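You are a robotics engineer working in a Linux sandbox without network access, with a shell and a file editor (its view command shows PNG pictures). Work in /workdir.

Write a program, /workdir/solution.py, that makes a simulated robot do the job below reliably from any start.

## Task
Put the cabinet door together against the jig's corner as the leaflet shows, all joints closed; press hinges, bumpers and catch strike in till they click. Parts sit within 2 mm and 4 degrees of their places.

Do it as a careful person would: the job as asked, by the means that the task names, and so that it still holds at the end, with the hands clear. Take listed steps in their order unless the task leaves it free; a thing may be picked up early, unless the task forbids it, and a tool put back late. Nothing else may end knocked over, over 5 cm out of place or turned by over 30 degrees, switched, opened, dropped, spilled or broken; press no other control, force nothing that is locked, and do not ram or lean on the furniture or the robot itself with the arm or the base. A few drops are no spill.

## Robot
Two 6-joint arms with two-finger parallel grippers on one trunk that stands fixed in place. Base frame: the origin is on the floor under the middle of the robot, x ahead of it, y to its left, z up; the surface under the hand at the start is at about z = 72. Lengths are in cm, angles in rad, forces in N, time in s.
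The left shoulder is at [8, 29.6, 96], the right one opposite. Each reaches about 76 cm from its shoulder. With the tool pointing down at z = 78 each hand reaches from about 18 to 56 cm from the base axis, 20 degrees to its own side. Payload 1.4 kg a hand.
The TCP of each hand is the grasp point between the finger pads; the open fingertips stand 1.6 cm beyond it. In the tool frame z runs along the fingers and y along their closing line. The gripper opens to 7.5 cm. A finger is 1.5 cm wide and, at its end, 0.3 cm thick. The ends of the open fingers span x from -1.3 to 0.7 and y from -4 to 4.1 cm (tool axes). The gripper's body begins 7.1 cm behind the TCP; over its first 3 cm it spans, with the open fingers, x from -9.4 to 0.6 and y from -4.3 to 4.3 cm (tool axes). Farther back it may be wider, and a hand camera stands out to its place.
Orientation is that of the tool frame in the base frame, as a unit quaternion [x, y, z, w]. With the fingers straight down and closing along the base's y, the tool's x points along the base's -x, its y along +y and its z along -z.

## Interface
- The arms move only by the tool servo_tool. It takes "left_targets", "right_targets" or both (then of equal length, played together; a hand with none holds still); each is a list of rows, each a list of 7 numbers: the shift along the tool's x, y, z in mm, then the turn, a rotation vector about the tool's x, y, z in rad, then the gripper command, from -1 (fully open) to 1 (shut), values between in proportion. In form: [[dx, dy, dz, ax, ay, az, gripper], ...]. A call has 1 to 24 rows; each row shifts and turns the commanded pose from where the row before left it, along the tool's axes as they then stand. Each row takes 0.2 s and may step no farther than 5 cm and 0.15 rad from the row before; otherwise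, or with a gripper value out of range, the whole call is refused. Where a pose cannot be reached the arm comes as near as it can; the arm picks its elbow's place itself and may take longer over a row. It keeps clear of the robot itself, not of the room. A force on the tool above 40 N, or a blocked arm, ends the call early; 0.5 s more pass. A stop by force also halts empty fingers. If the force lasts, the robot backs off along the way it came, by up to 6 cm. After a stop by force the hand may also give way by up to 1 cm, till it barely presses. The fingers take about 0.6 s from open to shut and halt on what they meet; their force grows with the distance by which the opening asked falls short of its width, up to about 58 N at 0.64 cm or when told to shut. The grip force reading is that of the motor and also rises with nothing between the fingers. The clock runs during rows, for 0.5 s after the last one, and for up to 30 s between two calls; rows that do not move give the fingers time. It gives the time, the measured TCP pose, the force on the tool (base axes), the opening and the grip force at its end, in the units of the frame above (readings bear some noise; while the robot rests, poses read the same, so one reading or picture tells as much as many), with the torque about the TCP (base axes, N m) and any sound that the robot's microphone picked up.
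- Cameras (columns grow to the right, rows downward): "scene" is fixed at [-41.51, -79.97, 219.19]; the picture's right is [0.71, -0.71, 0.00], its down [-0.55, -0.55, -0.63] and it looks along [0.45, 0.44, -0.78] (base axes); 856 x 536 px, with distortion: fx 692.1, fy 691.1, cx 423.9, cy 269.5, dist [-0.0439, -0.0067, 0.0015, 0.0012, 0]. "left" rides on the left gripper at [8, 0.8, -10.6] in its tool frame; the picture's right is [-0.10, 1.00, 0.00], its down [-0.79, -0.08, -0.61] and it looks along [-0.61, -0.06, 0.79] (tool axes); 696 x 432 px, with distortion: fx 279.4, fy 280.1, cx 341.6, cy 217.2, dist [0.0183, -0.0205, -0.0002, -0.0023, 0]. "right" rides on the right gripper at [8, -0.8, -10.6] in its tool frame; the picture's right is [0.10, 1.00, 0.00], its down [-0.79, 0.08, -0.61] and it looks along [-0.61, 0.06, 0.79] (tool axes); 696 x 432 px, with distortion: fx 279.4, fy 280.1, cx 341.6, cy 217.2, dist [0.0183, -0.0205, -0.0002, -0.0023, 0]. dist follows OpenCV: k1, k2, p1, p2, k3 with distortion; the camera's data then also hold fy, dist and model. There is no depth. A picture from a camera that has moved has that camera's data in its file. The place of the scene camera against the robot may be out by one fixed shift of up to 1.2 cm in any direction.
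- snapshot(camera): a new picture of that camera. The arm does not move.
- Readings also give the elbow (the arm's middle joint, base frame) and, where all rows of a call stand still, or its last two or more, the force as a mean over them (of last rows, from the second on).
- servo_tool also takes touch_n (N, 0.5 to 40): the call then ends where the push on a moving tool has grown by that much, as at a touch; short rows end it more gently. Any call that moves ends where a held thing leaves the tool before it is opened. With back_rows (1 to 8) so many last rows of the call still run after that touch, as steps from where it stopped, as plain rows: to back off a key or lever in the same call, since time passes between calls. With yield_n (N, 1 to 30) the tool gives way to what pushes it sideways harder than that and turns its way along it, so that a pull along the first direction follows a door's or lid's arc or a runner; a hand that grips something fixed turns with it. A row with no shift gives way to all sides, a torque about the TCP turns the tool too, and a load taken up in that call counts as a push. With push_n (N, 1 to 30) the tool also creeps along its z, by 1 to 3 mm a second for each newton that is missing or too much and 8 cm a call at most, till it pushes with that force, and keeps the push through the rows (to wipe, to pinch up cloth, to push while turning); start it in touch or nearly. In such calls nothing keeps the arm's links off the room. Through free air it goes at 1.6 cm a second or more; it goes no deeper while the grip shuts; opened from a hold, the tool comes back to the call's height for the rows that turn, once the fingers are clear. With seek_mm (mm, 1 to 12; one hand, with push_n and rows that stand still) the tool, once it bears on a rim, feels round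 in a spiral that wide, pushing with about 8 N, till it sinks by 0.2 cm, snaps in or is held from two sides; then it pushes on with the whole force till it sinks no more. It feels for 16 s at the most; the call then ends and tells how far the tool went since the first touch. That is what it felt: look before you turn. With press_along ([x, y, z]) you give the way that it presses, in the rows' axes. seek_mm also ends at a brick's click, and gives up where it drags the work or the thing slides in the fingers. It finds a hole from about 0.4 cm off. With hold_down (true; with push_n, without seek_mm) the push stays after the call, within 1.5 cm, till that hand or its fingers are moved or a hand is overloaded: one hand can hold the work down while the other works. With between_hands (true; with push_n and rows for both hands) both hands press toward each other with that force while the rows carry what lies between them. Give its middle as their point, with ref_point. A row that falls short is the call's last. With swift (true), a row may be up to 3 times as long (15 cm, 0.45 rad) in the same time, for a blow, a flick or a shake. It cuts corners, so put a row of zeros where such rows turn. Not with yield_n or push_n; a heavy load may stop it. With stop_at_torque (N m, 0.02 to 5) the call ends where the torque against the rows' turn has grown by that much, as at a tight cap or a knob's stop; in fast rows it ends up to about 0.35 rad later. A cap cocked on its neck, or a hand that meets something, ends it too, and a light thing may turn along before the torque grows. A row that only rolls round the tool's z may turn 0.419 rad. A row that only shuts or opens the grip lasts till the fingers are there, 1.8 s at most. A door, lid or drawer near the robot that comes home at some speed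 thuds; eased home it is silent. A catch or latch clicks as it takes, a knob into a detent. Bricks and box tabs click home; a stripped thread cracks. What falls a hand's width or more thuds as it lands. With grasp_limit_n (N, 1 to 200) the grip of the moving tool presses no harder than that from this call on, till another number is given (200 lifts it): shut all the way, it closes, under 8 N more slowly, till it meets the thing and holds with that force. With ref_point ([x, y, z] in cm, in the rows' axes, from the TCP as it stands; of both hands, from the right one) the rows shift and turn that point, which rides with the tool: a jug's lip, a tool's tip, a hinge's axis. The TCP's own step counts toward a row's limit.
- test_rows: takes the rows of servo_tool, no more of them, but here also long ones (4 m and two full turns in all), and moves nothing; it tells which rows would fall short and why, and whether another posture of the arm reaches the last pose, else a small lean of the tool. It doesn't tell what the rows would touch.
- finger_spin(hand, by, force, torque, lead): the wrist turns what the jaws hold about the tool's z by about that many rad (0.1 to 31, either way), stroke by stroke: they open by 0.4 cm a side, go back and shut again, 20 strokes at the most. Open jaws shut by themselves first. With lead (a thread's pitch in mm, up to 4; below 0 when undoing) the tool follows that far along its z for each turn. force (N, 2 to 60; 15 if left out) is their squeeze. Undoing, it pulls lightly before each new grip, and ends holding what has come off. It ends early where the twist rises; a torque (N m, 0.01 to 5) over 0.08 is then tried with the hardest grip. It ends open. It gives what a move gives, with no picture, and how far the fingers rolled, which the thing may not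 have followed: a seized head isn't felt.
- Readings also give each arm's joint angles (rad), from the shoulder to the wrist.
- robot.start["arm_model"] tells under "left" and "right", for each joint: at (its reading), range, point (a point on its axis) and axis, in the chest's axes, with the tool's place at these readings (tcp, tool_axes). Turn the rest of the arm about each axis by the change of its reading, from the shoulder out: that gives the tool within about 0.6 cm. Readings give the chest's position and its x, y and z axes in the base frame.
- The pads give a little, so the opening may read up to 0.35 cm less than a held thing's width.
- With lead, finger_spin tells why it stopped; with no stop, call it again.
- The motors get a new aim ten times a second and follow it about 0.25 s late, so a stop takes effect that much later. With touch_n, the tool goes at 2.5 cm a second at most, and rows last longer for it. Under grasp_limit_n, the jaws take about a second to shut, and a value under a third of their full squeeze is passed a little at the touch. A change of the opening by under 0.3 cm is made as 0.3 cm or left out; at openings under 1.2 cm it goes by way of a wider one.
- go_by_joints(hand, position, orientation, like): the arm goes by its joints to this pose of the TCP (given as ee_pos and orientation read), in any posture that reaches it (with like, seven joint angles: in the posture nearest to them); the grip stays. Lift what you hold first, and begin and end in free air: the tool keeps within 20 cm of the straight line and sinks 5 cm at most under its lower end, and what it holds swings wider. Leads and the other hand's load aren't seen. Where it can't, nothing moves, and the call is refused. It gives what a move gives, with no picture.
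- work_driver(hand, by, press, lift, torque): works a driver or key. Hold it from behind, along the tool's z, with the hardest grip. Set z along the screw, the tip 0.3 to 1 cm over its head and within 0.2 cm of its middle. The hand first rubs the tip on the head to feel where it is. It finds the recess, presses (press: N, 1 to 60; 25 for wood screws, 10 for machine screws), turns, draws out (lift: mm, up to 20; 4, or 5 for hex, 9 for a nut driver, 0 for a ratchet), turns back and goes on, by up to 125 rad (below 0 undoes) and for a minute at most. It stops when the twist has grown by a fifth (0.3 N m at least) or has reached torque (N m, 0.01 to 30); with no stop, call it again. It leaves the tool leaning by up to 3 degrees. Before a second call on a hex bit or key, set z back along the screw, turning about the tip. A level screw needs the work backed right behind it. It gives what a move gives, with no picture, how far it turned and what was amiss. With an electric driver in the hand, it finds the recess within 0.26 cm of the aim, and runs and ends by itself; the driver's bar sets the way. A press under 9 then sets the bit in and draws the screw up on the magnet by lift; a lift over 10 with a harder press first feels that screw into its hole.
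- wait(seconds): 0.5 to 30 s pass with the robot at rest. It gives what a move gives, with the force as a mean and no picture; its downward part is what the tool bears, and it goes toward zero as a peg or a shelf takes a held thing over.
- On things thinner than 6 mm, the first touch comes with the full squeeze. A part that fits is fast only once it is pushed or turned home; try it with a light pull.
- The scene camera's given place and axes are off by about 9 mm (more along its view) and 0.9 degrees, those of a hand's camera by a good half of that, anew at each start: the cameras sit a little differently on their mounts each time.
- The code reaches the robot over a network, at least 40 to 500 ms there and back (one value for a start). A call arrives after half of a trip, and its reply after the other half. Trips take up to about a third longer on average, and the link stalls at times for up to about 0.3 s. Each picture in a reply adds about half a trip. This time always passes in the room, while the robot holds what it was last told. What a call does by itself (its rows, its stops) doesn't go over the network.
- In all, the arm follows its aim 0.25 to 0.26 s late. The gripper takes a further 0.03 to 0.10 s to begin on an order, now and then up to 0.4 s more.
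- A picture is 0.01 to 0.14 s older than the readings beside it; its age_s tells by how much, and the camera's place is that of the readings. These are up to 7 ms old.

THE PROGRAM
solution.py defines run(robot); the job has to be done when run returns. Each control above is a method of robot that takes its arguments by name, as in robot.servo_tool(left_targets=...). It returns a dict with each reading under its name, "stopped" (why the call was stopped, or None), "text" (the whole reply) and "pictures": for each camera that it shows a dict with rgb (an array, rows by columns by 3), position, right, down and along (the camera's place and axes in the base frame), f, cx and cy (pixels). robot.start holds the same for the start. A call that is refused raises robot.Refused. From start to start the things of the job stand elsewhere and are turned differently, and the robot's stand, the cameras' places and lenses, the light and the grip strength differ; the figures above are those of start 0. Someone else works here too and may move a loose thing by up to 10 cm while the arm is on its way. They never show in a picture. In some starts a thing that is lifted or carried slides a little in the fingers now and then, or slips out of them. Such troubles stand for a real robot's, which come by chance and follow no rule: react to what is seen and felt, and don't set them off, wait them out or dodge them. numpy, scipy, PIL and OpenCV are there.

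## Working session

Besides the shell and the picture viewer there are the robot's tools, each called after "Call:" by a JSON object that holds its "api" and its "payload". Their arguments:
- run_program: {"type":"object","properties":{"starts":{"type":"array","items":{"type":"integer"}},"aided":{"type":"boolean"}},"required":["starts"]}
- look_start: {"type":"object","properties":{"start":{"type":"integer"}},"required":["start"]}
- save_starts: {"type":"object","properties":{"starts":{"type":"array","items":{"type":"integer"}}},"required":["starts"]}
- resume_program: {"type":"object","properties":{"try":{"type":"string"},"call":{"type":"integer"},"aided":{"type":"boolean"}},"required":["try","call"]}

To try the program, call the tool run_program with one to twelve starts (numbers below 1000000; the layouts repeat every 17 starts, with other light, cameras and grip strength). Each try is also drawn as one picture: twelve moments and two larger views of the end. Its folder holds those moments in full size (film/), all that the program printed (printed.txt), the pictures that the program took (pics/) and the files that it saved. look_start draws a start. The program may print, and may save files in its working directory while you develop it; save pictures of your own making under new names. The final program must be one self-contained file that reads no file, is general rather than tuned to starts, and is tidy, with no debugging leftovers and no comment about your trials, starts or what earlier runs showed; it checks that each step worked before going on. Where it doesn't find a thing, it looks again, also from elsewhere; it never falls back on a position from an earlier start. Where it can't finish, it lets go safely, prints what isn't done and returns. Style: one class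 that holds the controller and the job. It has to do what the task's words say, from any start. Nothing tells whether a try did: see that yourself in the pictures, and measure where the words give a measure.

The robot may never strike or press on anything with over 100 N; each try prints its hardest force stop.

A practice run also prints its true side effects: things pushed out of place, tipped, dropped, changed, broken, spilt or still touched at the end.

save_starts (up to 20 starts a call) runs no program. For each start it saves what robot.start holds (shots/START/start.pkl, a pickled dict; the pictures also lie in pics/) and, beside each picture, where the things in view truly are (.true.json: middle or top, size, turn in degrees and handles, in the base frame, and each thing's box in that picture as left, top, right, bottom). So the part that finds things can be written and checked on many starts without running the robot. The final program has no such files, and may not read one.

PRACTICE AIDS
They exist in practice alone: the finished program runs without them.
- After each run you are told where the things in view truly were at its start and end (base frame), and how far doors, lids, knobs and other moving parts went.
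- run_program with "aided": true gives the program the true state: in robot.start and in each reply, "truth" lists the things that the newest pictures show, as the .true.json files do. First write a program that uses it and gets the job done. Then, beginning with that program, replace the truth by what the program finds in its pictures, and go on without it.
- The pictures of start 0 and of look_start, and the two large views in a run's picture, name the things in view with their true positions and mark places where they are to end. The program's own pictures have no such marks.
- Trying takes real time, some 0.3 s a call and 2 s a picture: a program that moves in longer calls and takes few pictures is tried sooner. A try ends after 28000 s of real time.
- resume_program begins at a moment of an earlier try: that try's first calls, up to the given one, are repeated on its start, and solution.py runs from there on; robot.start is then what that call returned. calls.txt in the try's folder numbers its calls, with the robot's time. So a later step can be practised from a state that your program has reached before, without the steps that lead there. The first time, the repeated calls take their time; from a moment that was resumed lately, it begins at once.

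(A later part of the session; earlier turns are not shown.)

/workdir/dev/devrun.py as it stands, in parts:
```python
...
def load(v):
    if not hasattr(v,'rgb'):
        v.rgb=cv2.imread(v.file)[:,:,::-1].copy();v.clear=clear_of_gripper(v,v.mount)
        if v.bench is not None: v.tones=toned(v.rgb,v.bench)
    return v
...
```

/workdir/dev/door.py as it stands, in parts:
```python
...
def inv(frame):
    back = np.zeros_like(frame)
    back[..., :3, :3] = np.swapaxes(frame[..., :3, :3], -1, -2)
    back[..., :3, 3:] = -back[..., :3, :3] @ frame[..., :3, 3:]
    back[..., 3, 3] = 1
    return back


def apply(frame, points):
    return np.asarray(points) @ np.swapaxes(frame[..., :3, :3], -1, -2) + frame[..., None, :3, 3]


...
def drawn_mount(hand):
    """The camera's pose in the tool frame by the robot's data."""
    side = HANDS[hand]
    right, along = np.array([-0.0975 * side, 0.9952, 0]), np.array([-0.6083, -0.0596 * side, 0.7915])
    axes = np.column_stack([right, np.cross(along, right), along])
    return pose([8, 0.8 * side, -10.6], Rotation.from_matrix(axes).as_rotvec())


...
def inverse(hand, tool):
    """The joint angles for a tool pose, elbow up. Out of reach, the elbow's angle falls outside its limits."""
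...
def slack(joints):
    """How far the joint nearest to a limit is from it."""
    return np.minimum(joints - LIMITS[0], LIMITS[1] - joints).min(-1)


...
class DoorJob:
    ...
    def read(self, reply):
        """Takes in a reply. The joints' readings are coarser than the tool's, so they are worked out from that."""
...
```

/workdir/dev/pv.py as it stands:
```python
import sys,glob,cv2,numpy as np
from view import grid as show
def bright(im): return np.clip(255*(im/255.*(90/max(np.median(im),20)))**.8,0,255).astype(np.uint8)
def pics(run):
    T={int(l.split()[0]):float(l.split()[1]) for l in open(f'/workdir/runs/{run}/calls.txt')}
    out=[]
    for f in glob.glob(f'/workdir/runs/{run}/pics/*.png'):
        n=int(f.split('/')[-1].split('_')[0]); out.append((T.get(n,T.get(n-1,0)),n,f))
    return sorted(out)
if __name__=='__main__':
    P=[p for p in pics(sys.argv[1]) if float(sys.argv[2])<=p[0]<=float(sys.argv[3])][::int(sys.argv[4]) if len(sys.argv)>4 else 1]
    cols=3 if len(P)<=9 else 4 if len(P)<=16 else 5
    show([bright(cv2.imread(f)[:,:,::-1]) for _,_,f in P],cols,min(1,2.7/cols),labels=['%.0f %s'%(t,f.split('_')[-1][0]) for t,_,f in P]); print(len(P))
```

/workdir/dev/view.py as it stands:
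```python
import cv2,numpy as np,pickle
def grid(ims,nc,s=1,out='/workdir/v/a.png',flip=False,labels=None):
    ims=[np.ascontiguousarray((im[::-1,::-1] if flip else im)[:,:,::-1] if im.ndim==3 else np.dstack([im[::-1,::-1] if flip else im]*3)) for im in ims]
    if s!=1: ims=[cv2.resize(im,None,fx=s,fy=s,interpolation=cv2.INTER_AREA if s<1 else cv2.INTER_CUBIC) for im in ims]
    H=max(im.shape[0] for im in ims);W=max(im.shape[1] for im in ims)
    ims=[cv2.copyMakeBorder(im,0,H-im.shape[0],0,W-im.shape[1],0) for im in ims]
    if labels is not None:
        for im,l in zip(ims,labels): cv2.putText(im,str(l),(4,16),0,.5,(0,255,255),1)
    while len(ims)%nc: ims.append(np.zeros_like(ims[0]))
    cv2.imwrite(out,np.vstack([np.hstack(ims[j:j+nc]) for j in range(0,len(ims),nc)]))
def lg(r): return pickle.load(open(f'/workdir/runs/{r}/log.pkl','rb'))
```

View /workdir/v/b.png

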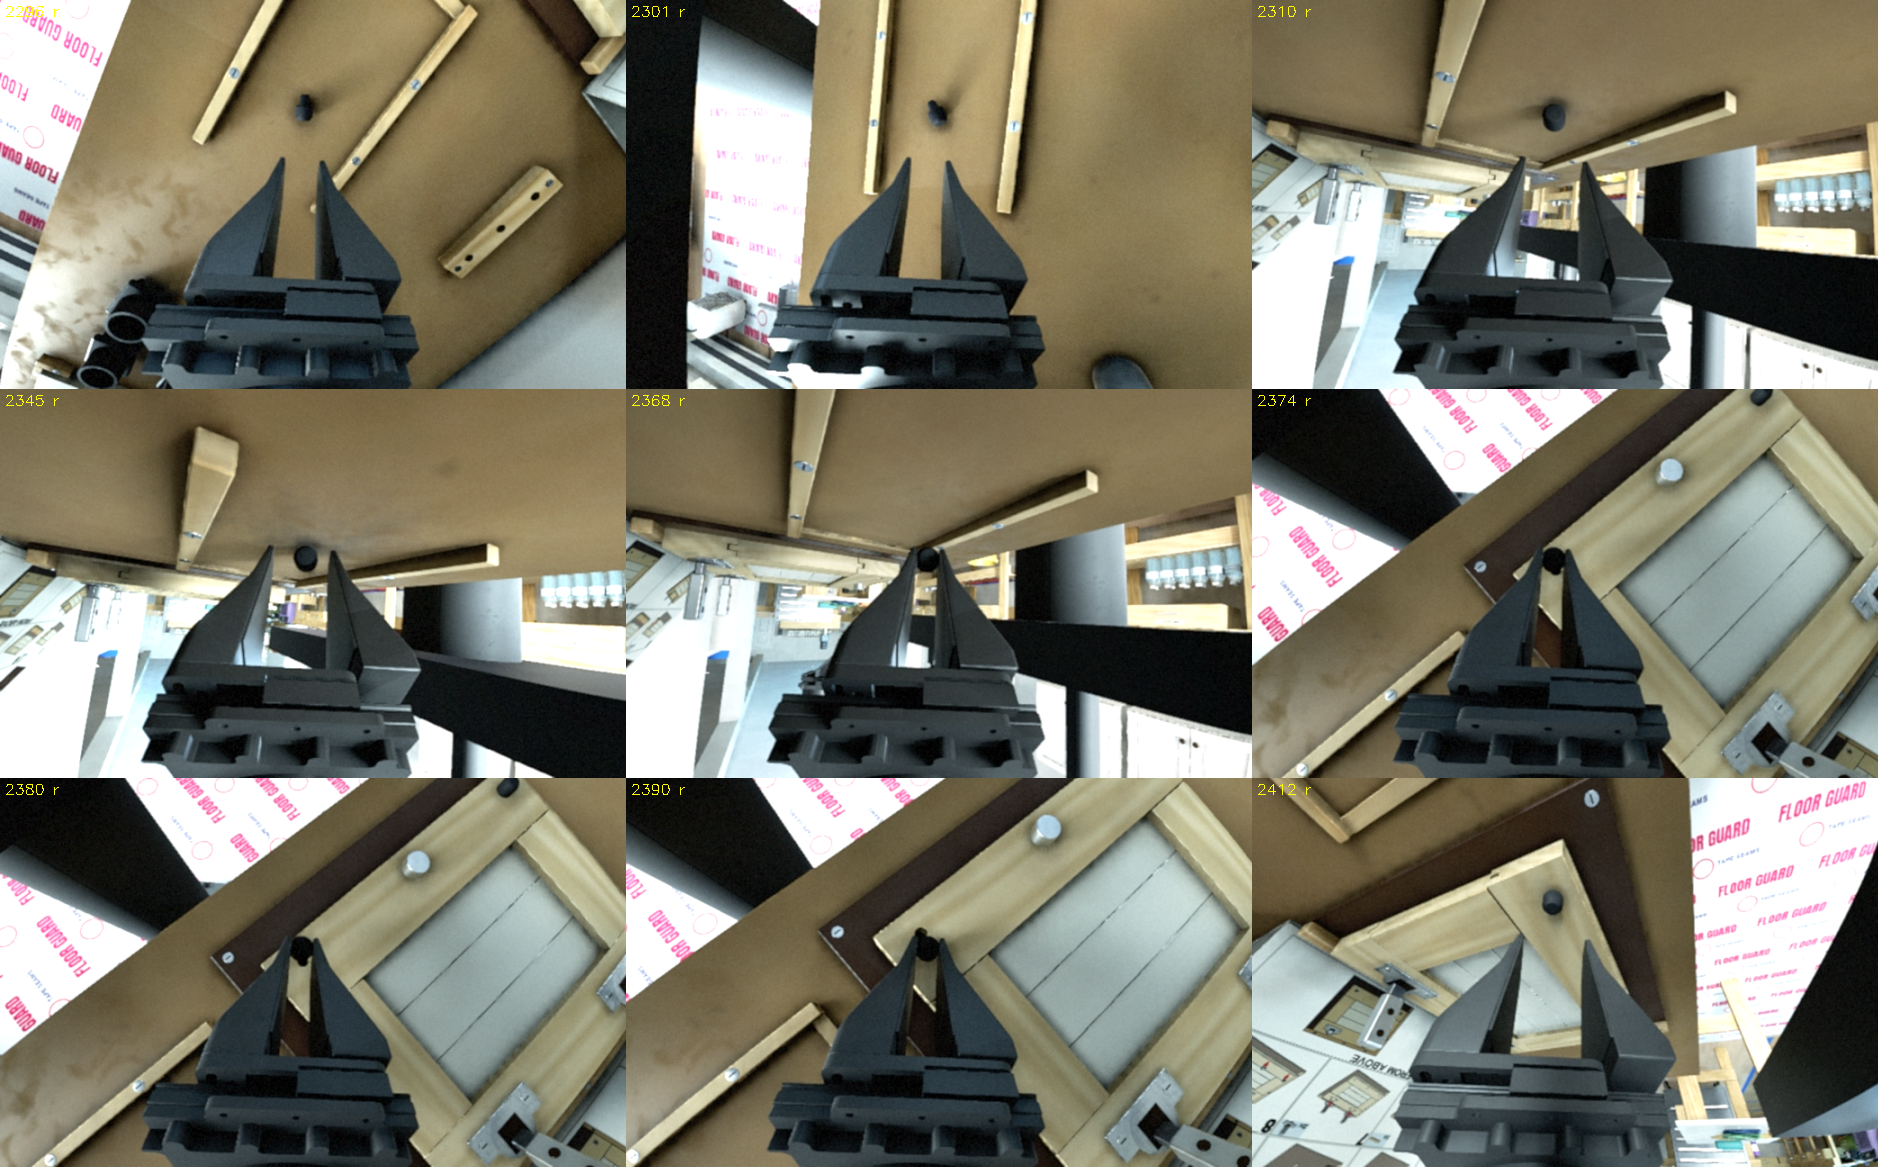

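View /workdir/v/c.png

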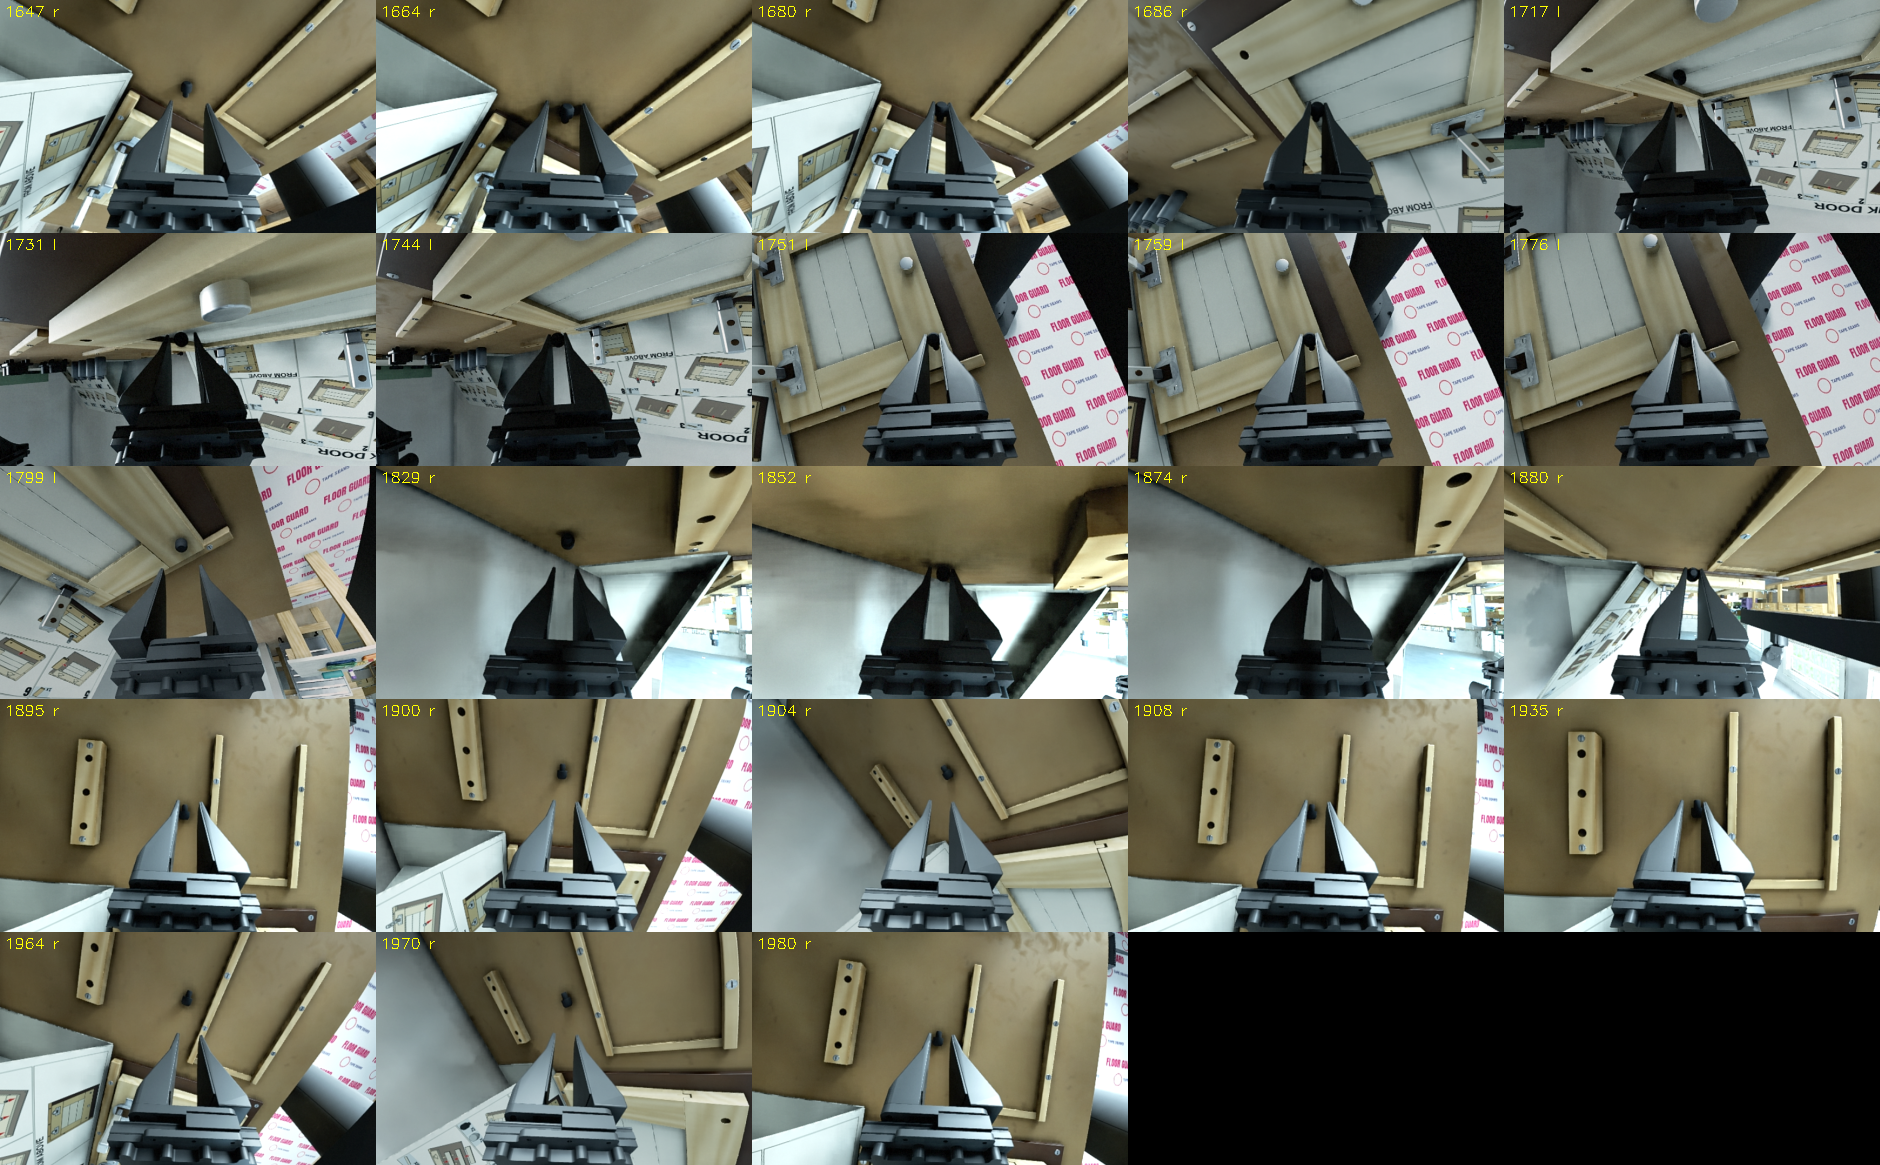

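View /workdir/v/a.png

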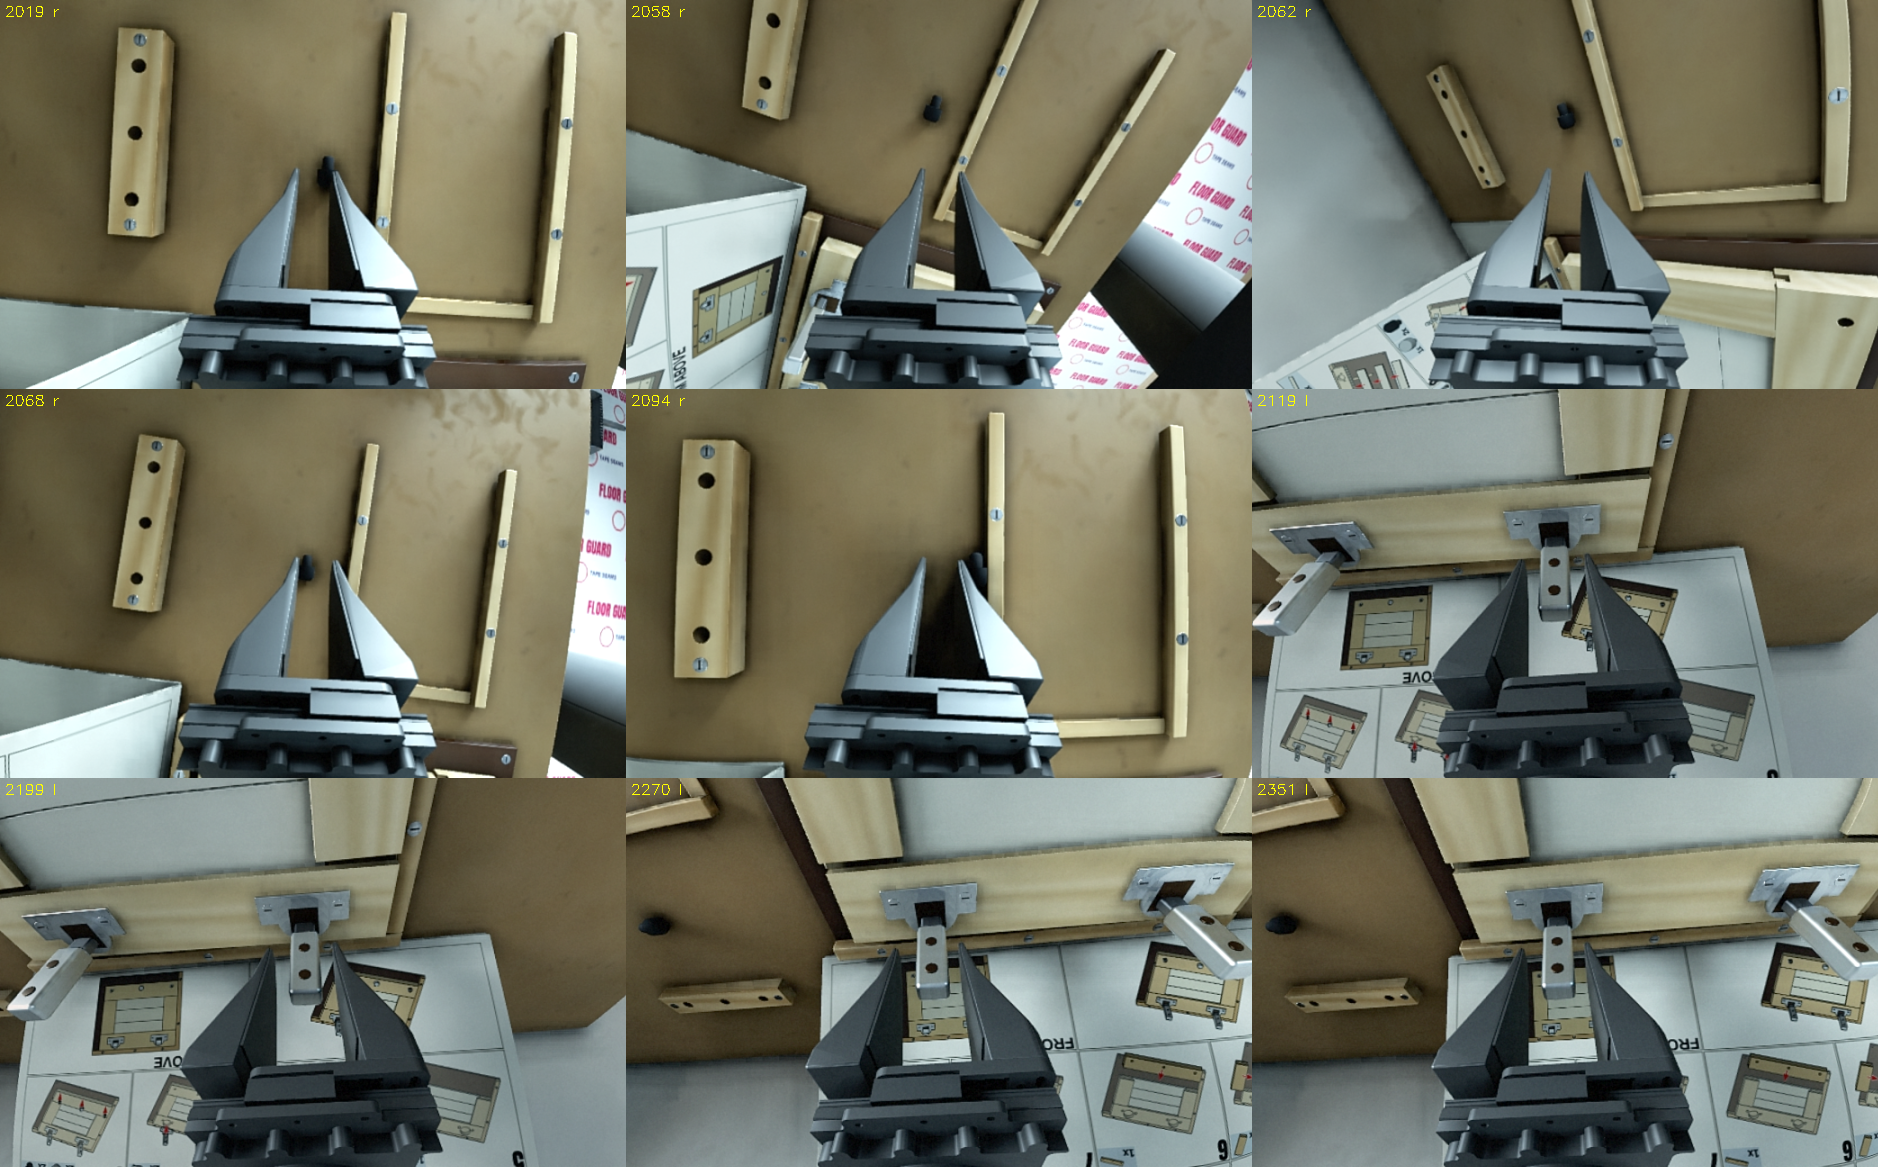

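```bash
cd /workdir/dev; python3 - <<'E'
import re
s=open('pv.py').read()
a=s.index('def pics');b=s.index("if __name__")
s=s[:a]+'''def pics(run):
    T=[float(l.split()[1]) for l in open(f'/workdir/runs/{run}/calls.txt') if 'snapshot' in l]
    F=sorted((int(f.split('/')[-1].split('_')[0]),f) for f in glob.glob(f'/workdir/runs/{run}/pics/*.png'))
    F=[x for x in F if x[0]>0]; assert len(F)==len(T),(len(F),len(T))
    return [(t,n,f) for t,(n,f) in zip(T,F)]
'''+s[b:]
open('pv.py','w').write(s)
E
cat > pw.py <<'E'
from pv import *
import json
from devrun import *
for t,n,f in pics(sys.argv[1]):
    if float(sys.argv[2])<=t<=float(sys.argv[3]):
        d=json.load(open(f[:-3]+'json'));h=f.split('_')[-1][:-4]
        c=np.eye(4);c[:3,:3]=np.array([d['right'],d['down'],d['along']]).T;c[:3,3]=d['position']
        tool=c@inv(drawn_mount(h)); q=inverse(h,tool)
        print('%.0f'%t,h[0],'tcp',tool[:3,3].round(1),'z',tool[:3,2],'x',tool[:3,0],'heel',apply(tool,[[-10.7,0,-10.1]])[0].round(1),'q',q,'slack %.2f'%slack(q))
E
python3 pw.py 049_start162 1700 2100; awk '$2>1820 && $2<2075' ../runs/049_start162/calls.txt | awk '{printf "%s:%s ", $2, substr($4,1,2)}'; echo; python3 pv.py 049_start162 1810 2130; cp ../v/a.png ../v/b.png; python3 pv.py 049_start168 2330 2440
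```

```text
1717 r tcp [ 67.5 -15.4  77.7] z [ 0.46  0.56 -0.69] x [-0.43 -0.53 -0.73] heel [ 67.5 -15.4  92.4] q [ 0.13  1.26  0.78  0.44  1.05 -0.57] slack 0.12
1738 r tcp [ 67.8 -15.4  74.2] z [ 0.46  0.57 -0.68] x [-0.41 -0.54 -0.74] heel [ 67.5 -15.4  88.9] q [ 0.13  1.34  0.77  0.36  1.04 -0.59] slack 0.11
1753 r tcp [ 67.  -15.7  77.8] z [ 0.43  0.59 -0.69] x [-0.41 -0.55 -0.73] heel [ 67.  -15.7  92.6] q [ 0.12  1.26  0.78  0.48  1.01 -0.62] slack 0.12
1762 r tcp [ 44.7 -15.3  76.7] z [ 0.02  0.72 -0.69] x [-0.   -0.69 -0.72] heel [ 44.6 -15.1  91.4] q [ 0.15  0.71  1.86  0.39  0.78 -1.34] slack 0.72
1783 r tcp [ 44.7 -13.2  78.8] z [ 0.02 -0.6  -0.8 ] x [-0.02 -0.8   0.59] heel [44.8  1.4 80.6] q [ 0.67  1.32  0.75  1.49  2.07 -0.78] slack 0.04
1788 r tcp [ 44.8 -10.8  81.7] z [ 0.02 -0.24 -0.97] x [-0.02 -0.97  0.24] heel [44.8  2.  89. ] q [ 0.62  0.98  1.09  1.2   1.78 -0.92] slack 0.34
1793 r tcp [ 42.7 -10.3  81.3] z [ 0.37 -0.33 -0.87] x [-0.72 -0.69 -0.04] heel [46.7  0.5 90.5] q [ 0.7   0.79  1.48  0.79  2.09 -0.08] slack 0.75
1799 r tcp [ 44.7 -13.4  78.9] z [ 0.02 -0.59 -0.81] x [-0.03 -0.81  0.59] heel [44.7  1.2 80.7] q [ 0.66  1.3   0.78  1.47  2.07 -0.78] slack 0.06
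1830 r tcp [ 45.1 -12.8  75.1] z [ 0.   -0.58 -0.82] x [-0.09 -0.81  0.58] heel [46.   1.7 77.2] q [ 0.66  1.45  0.6   1.49  2.05 -0.73] slack -0.06
1852 r tcp [ 43.9 -10.2  81.9] z [ 0.09 -0.23 -0.97] x [ 0.23 -0.94  0.25] heel [40.5  2.3 89.1] q [ 0.67  0.86  1.31  1.05  1.81 -1.14] slack 0.49
1858 r tcp [ 41.6 -10.1  81.3] z [ 0.45 -0.23 -0.86] x [-0.52 -0.85 -0.04] heel [42.6  1.3 90.5] q [ 0.73  0.66  1.72  0.55  2.06 -0.33] slack 0.98
1868 r tcp [ 44.8 -12.5  79. ] z [ 0.06 -0.59 -0.8 ] x [ 0.02 -0.81  0.59] heel [44.   2.1 80.8] q [ 0.69  1.28  0.81  1.44  2.09 -0.82] slack 0.10
1897 r tcp [ 45.6 -12.   75.3] z [ 0.05 -0.57 -0.82] x [-0.05 -0.82  0.57] heel [45.6  2.6 77.5] q [ 0.67  1.44  0.62  1.45  2.06 -0.77] slack -0.04
1935 r tcp [ 43.5 -10.1  81.5] z [ 0.08 -0.24 -0.97] x [ 0.24 -0.94  0.25] heel [40.2  2.4 88.6] q [ 0.67  0.87  1.31  1.05  1.81 -1.14] slack 0.48
1940 r tcp [ 41.4 -10.2  81. ] z [ 0.44 -0.23 -0.87] x [-0.51 -0.86 -0.03] heel [42.4  1.4 90.1] q [ 0.74  0.67  1.73  0.55  2.06 -0.34] slack 0.99
1951 r tcp [ 44.5 -12.6  78.9] z [ 0.06 -0.6  -0.8 ] x [ 0.03 -0.8   0.6 ] heel [43.6  2.  80.6] q [ 0.69  1.27  0.84  1.43  2.09 -0.82] slack 0.11
1980 r tcp [ 44.1 -13.8  73.1] z [-0.03 -0.62 -0.79] x [-0.06 -0.79  0.62] heel [45.1  0.8 74.5] q [ 0.66  1.5   0.62  1.49  2.06 -0.72] slack -0.04
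2017 l tcp [49.  22.7 79.6] z [ 0.23 -0.02 -0.97] x [-0.97  0.01 -0.23] heel [57.1 22.8 91.9] q [0.16 0.74 1.54 0.62 1.59 0.15] slack 0.88
2096 l tcp [49.  22.6 80. ] z [ 0.24 -0.02 -0.97] x [-0.97  0.01 -0.24] heel [57.  22.7 92.3] q [0.16 0.73 1.55 0.62 1.59 0.15] slack 0.89
1820.4:se 1822.0:se 1823.6:se 1825.2:se 1828.6:se 1829.9:wa 1830.2:sn 1833.7:se 1835.2:se 1836.6:se 1838.0:se 1839.7:se 1841.2:se 1842.8:se 1844.4:se 1845.8:se 1848.2:se 1850.8:se 1852.1:wa 1852.4:sn 1856.0:se 1857.3:wa 1857.6:sn 1863.4:se 1866.8:se 1868.1:wa 1868.4:sn 1870.9:se 1872.3:se 1873.8:se 1875.2:se 1876.6:se 1878.0:se 1879.5:se 1882.1:se 1883.7:se 1885.1:se 1886.5:se 1887.9:se 1889.3:se 1890.8:se 1892.3:se 1895.2:se 1896.5:wa 1896.8:sn 1899.9:se 1901.3:se 1902.7:se 1904.2:se 1905.6:se 1907.0:se 1908.4:se 1910.1:se 1911.5:se 1912.9:se 1914.3:se 1915.7:se 1917.1:se 1918.5:se 1920.0:se 1921.6:se 1923.2:se 1924.6:se 1927.0:se 1929.6:se 1930.9:wa 1931.9:go 1933.5:se 1934.8:wa 1935.1:sn 1938.8:se 1940.1:wa 1940.4:sn 1946.2:se 1949.5:se 1950.9:wa 1951.2:sn 1954.3:se 1955.9:se 1957.5:se 1959.1:se 1960.8:se 1962.4:se 1964.0:se 1967.3:se 1968.3:go 1970.3:se 1974.0:se 1977.8:se 1979.1:wa 1979.5:sn 1981.8:se 1985.4:se 1987.2:se 1989.1:se 1990.9:se 1992.7:se 1994.5:se 1996.4:se 1997.9:se 2000.4:se 2002.1:se 2007.9:se 2009.1:se 2013.0:se 2015.7:se 2017.0:wa 2017.3:sn 2019.0:se 2020.9:se 2022.3:se 2023.7:se 2025.2:se 2026.6:se 2028.0:se 2029.5:se 2031.1:se 2032.7:se 2034.3:se 2035.9:se 2037.6:se 2039.2:se 2040.4:se 2041.5:go 2042.9:se 2044.3:se 2045.8:se 2047.2:se 2049.0:se 2050.6:se 2052.2:se 2053.8:se 2055.4:se 2057.1:se 2058.3:se 2059.3:go 2060.8:se 2062.2:se 2063.6:se 2065.2:se 2066.6:se 2068.1:se 2069.5:se 2070.9:se 2072.3:se 2074.2:se 
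11
5
```

View /workdir/v/b.png

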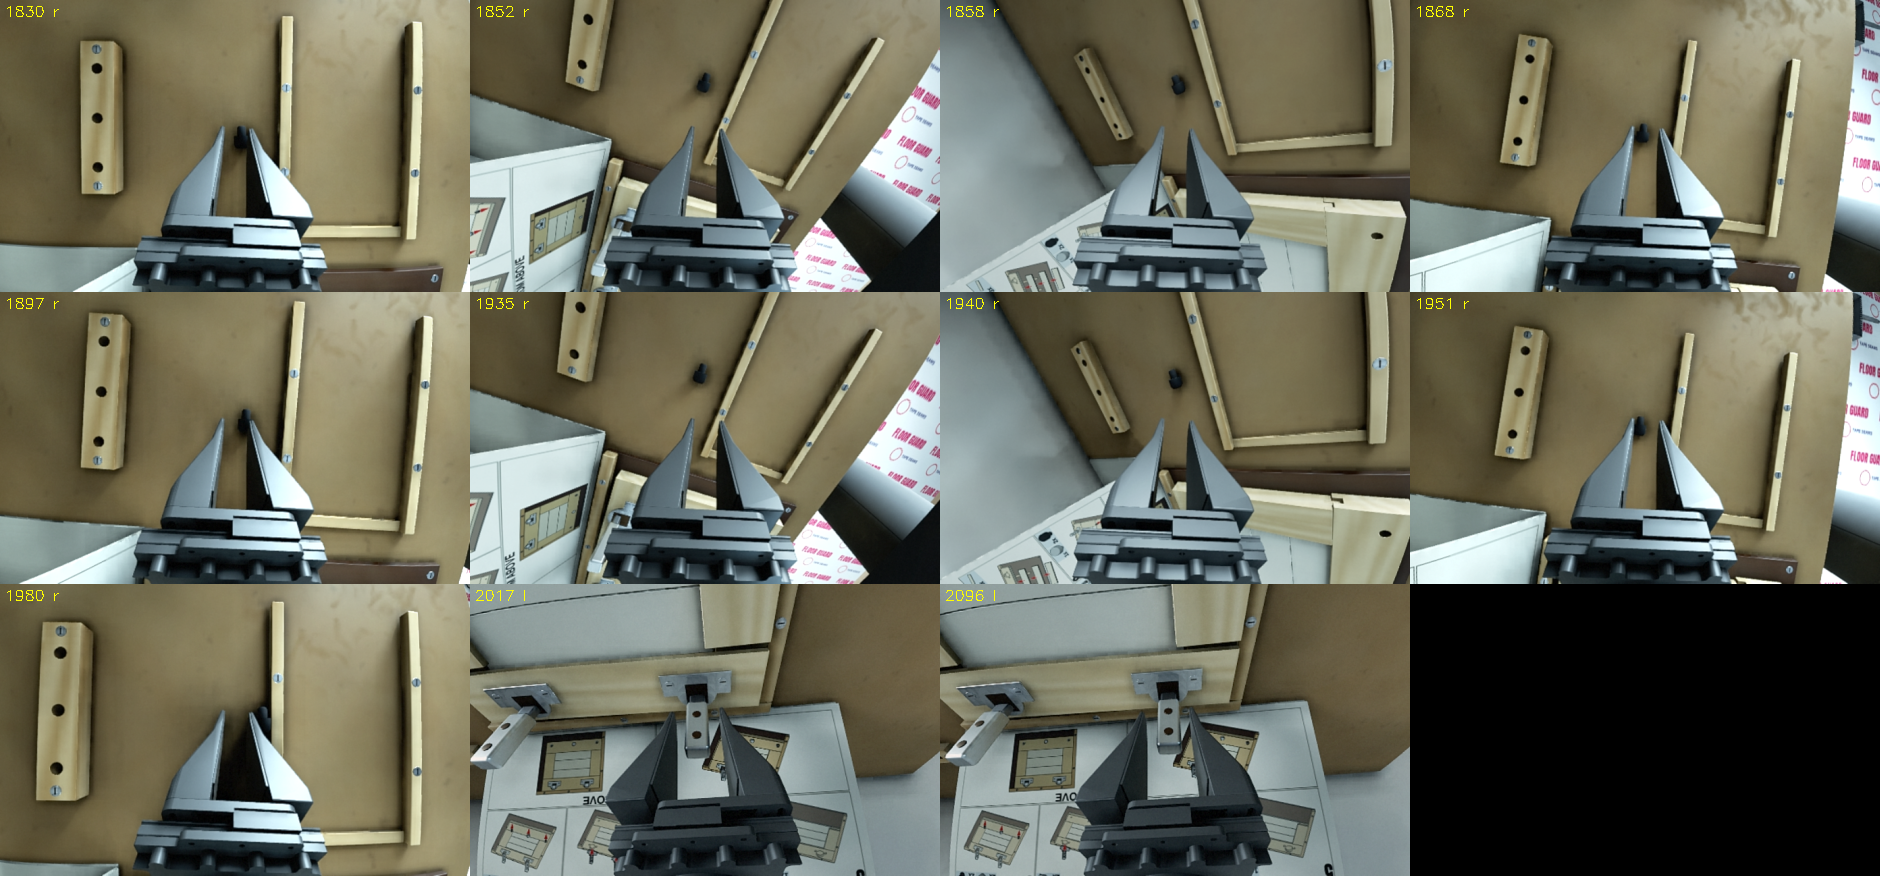

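View /workdir/runs/049_start162/film/08_1837s.png

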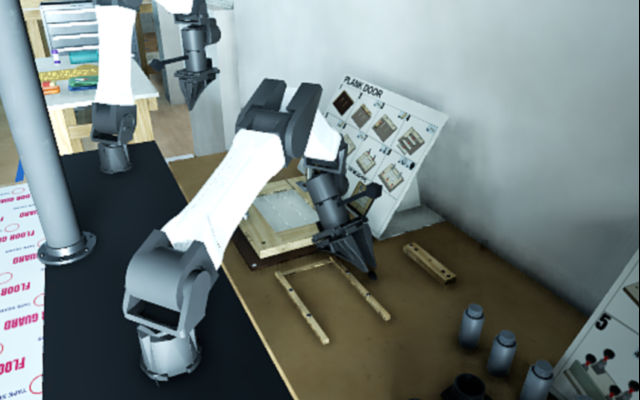

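```bash
cd /workdir/dev; ls src; wc -l src/* tidy.py; cmp tidy.py ../solution.py; cmp tidy_C.py ../solution.py
```

```text
00_head.py
10_robot.py
15_parts.py
20_pictures.py
25_fit.py
30_find.py
40_plan.py
50_class.py
60_handle.py
99_run.py
    81 src/00_head.py
   159 src/10_robot.py
   127 src/15_parts.py
   247 src/20_pictures.py
   140 src/25_fit.py
   282 src/30_find.py
   201 src/40_plan.py
   201 src/50_class.py
   950 src/60_handle.py
     4 src/99_run.py
  2353 tidy.py
  4745 total
```

```bash
cd /workdir/dev; cat src/99_run*; cat src/15_parts.py
```

```text
def run(robot):
    DoorJob(robot).run()
# ---------------------------------------------------------------- the parts
# The jig's frame is the world: its origin is the inner corner on the plate, x runs to the far fence, y to the left one.

BENCH = -0.6
TABLE, WOOD, WHITE, PLATE, METAL, RUBBER = range(6)


def box(x, y, z, bevel=0.0):
    cuts = (1 - np.eye(3)) * bevel if bevel else np.zeros((1, 3))
    return np.concatenate([grid(*([low + cut, high - cut] for (low, high), cut in zip((x, y, z), row))) for row in cuts])


def lathe(profile, x=0.0, y=0.0, sides=16):
    """Points round an upright axis; the profile lists radii and heights."""
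    angles = np.arange(sides) * 2 * np.pi / sides
    return np.array([[x + r * np.cos(angle), y - r * np.sin(angle), z] for r, z in profile for angle in angles])


def rim(corners, closed=True, spacing=0.45, trim=0.25):
    """Points and directions along a polygon's sides. Seen from above, the light face lies to their left."""
    corners, rows = np.asarray(corners, float), []
    for start, end in zip(corners[:None if closed else -1], np.roll(corners, -1, 0)):
        span = length(end - start)
        places = np.linspace(trim, span - trim, int(span / spacing) + 1) if span > 3 * trim else [span / 2]
        rows += [[start + (end - start) * place / span, (end - start) / span] for place in places]
    return np.array(rows)


def top_rim(piece):
    (x0, y0, _), (x1, y1, z) = piece.min(0), piece.max(0)
    return rim([[x0, y0, z], [x1, y0, z], [x1, y1, z], [x0, y1, z]])


def shape(name, colour, pieces, rests=(0,), rims=None, turns=(0,), lengthwise=0 * X, marks=(), **more):
    """A kind of thing: convex pieces, the tilts about its y at which it rests, and the turns that leave it the same."""
    points = np.concatenate(pieces)
    rests = np.array([pose(-apply(tilt, points)[:, 2].min() * Z) @ tilt for tilt in turned(Y, rests)])
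    faces = [np.unique(ConvexHull(piece).equations.round(5), axis=0) for piece in pieces]
    return SimpleNamespace(name=name, colour=colour, pieces=pieces, faces=faces, points=points, rests=rests, rims=rims,
                           middle=(points.min(0) + points.max(0)) / 2, turns=turned(Z, turns), lengthwise=lengthwise,
                           marks=np.array(marks), **more)


def board(name, colour, size, holes=(), tongue=None):
    """A flat part with holes (x, y, radius) in its top.

    Its marks tell which way round it lies: they are spots in its holes, or where its groove cuts into its tongue.
    """
    half = np.array(size) / 2
    pieces = [box(*np.column_stack([-half, half]))]
    rims = [top_rim(pieces[0])] + [rim(lathe([(r, half[2])], x, y, 24 if r > 1 else 8)) for x, y, r in holes]
    marks = [[x + np.sign(x) * (r - 0.4), y, half[2]] for x, y, r in holes]
    if tongue is not None:
        pieces.append(tongue)
        marks += [[end * (half[0] + 0.38), 0.35 - half[1], tongue[:, 2].max()] for end in (-1, 1)]
    return shape(name, colour, pieces, rims=np.concatenate(rims), turns=(0,) if marks else (0, 180), half=half,
                 marks=marks, lengthwise=np.eye(3)[half.argmax()])


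HINGE_STILE = board("hinge stile", WOOD, (5.5, 28, 1.9),
                    holes=[hole for y in (-8, 8) for hole in ((0.5, y, 1.75), (-0.45, y - 2.35, 0.4), (-0.45, y + 2.35, 0.4))])
CATCH_STILE = board("catch stile", WOOD, (5.5, 28, 1.9), holes=[(-1, y, 0.41) for y in (-11.5, 0, 11.5)])
RAIL = board("rail", WOOD, (12, 5, 1.9), tongue=box((-6.7, 6.7), (-1.75, 2.5), (-0.3, 0.3)))
PLANK = board("plank", WHITE, (4.4, 19.4, 0.6))
BLOCK = board("block", WOOD, (2.5, 13, 1.5))
HINGE = shape("hinge", METAL, rests=(0, -105), pieces=[
    lathe([(1.53, -1.2), (1.73, -0.95), (1.73, 0)]), lathe([(1.88, 0), (1.88, 0.1)]), box((-1.9, 0.3), (-3.1, 3.1), (0, 0.1)),
    *(lathe([(0.28, -1), (0.39, -0.8), (0.39, 0)], -0.95, y, 8) for y in (-2.35, 2.35)),
    box((0.27, 0.95), (-0.64, 0.64), (0, 2)), box((-0.1, 1.3), (-0.85, 0.85), (1.5, 6.6), 0.12)])
BUMPER = shape("bumper", RUBBER, rests=(-90, 180, 0), turns=np.arange(-90, 90, 15), pieces=[
    lathe([(0.7, 0), (0.7, 0.85), (0.5, 1.1)]), lathe([(0.3, -0.9), (0.4, -0.75), (0.4, 0)])])
STRIKE = shape("catch strike", METAL, rests=(0, -90, 180, -54), turns=np.arange(-90, 90, 15), pieces=[
    lathe([(0.9, 0), (0.9, 0.93), (0.84, 1)]), lathe([(0.32, -0.8), (0.4, -0.68), (0.4, 0)])])
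STRIPS = [box((-16.72, -6.3), (y - 0.6, y + 0.6), (0, 0.62)) for y in (-9, -19)]
FENCES = [box((0, 1.5), (-30.5, 1.5), (0, 1.2)), box((-26.5, 0), (0, 1.5), (0, 1.2))]
RACK = [box((x - 0.5, x + 0.5), (-53.7, -33.5), (BENCH, 0.3)) for x in (-10.2, -22.2)] + [box((-22, -10), (-34.5, -33.5), (BENCH, 0.3))]
JIG = shape("jig", PLATE, [box((-26.5, 1.5), (-30.5, 1.5), (BENCH, 0)), *STRIPS, *FENCES, *RACK], rims=np.concatenate(
    [*map(top_rim, STRIPS), rim([[-0.5, -30.5, 0], [-26.5, -30.5, 0], [-26.5, -0.5, 0]], False),
     rim([[0.07, -0.5, 0], [0.07, -29.5, 0]], False)]))
LEAN = np.array([0.47, 0, 0.883])
LEAFLET = shape("leaflet", WHITE, [np.concatenate([grid(np.linspace(-21.3, 21.3, 9), np.linspace(0, 30, 7), [-0.3]) @ [Y, LEAN, X],
                                                   grid([5, 10, 15, 19], [-21.3, 21.3], [0, 0.3])])],
                rims=rim([21 * Y + 14 * LEAN, 21 * Y, -21 * Y, -21 * Y + 14 * LEAN], False))
BOARDS = HINGE_STILE, CATCH_STILE, RAIL, RAIL, PLANK, PLANK, PLANK
HARDWARE = HINGE, HINGE, BUMPER, BUMPER, STRIKE
LOOK_ALIKE = {WOOD: [WOOD], WHITE: [WHITE], METAL: [WHITE, METAL, RUBBER], RUBBER: [METAL, RUBBER]}


# The boards in the leaflet's order: each one's place, where it may be let go from there, and the pushes that take it home.
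# The grooves are deeper than the planks need, so a push of no force is stopped by sight; each plank moves the last one on.
DOOR = [(HINGE_STILE, pose([-2.75, -14, 0.95]), grid([-4.75, -6.75, -8.75], [-1.4], [0.62]), [(Y, 5), (X, 5), (Y, 5)]),
        (RAIL, pose([-11.5, -2.5, 0.95]), [[-1.8, -1, 0]], [(Y, 5), (X, 5)]),
        (PLANK, pose([-7.25, -14, 0.92]), [[-1.75, -2.6, 0]], [(Y, 3), (X, 0)]),
        (PLANK, pose([-11.58, -14, 0.92]), [[-1.45, -2.6, 0]], [(Y, 3), (X, 0)]),
        (PLANK, pose([-15.9, -14, 0.92]), [[-0.55, -2.9, 0]], [(X, 0), (Y, 3), (X, 0)]),
        (RAIL, pose([-11.5, -25.6, 0.95], np.pi * Z), [[-1.7, -1.6, 0]], [(X, 4), (Y, 0), (X, 5)]),
        (CATCH_STILE, pose([-20.25, -14, 0.95]), [[-1.55, -1.3, 0]], [(Y, 5), (X, 5)])]
# The hardware in the leaflet's order: the stile that takes it, and the mouth of its hole there.
SEATS = [(HINGE, HINGE_STILE, [0.5, 8, 0.95]), (HINGE, HINGE_STILE, [0.5, -8, 0.95]), (STRIKE, CATCH_STILE, [-1, 0, 0.95]),
         (BUMPER, CATCH_STILE, [-1, 11.5, 0.95]), (BUMPER, CATCH_STILE, [-1, -11.5, 0.95])]
# Where the fingertips bear on it, from its middle, in two rounds: a push that is off the peg's line jams it.
PRESSES = np.array([[0 * X, 0.25 * X, -0.25 * X], [0 * Y, 0.25 * Y, -0.25 * Y]])


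def thing_at(kind, frame):
    return SimpleNamespace(kind=kind, pose=frame, riders=[], tried=[], pressed=[], goal=None, home=False, clicked=False)


def top_of(thing):
    return apply(thing.pose, thing.kind.points)[:, 2].max()


def near_goal(thing):
    return thing.goal is not None and length((thing.goal - thing.pose)[:2, 3]) < 3


def near_jig(points, margin):
    """Whether any of these points is over the jig's plate or within a margin of it."""
    plate = JIG.pieces[0][:, :2]
    return (np.abs(points[..., :2] - plate.mean(0)) < np.ptp(plate, axis=0) / 2 + margin).all(-1).any(-1)


def shift_to(thing, frame):
    """Gives a thing a new pose; the hardware that sits in it goes along."""
    for rider in thing.riders:
        rider.pose = frame @ inv(thing.pose) @ rider.pose
    thing.pose = frame
```

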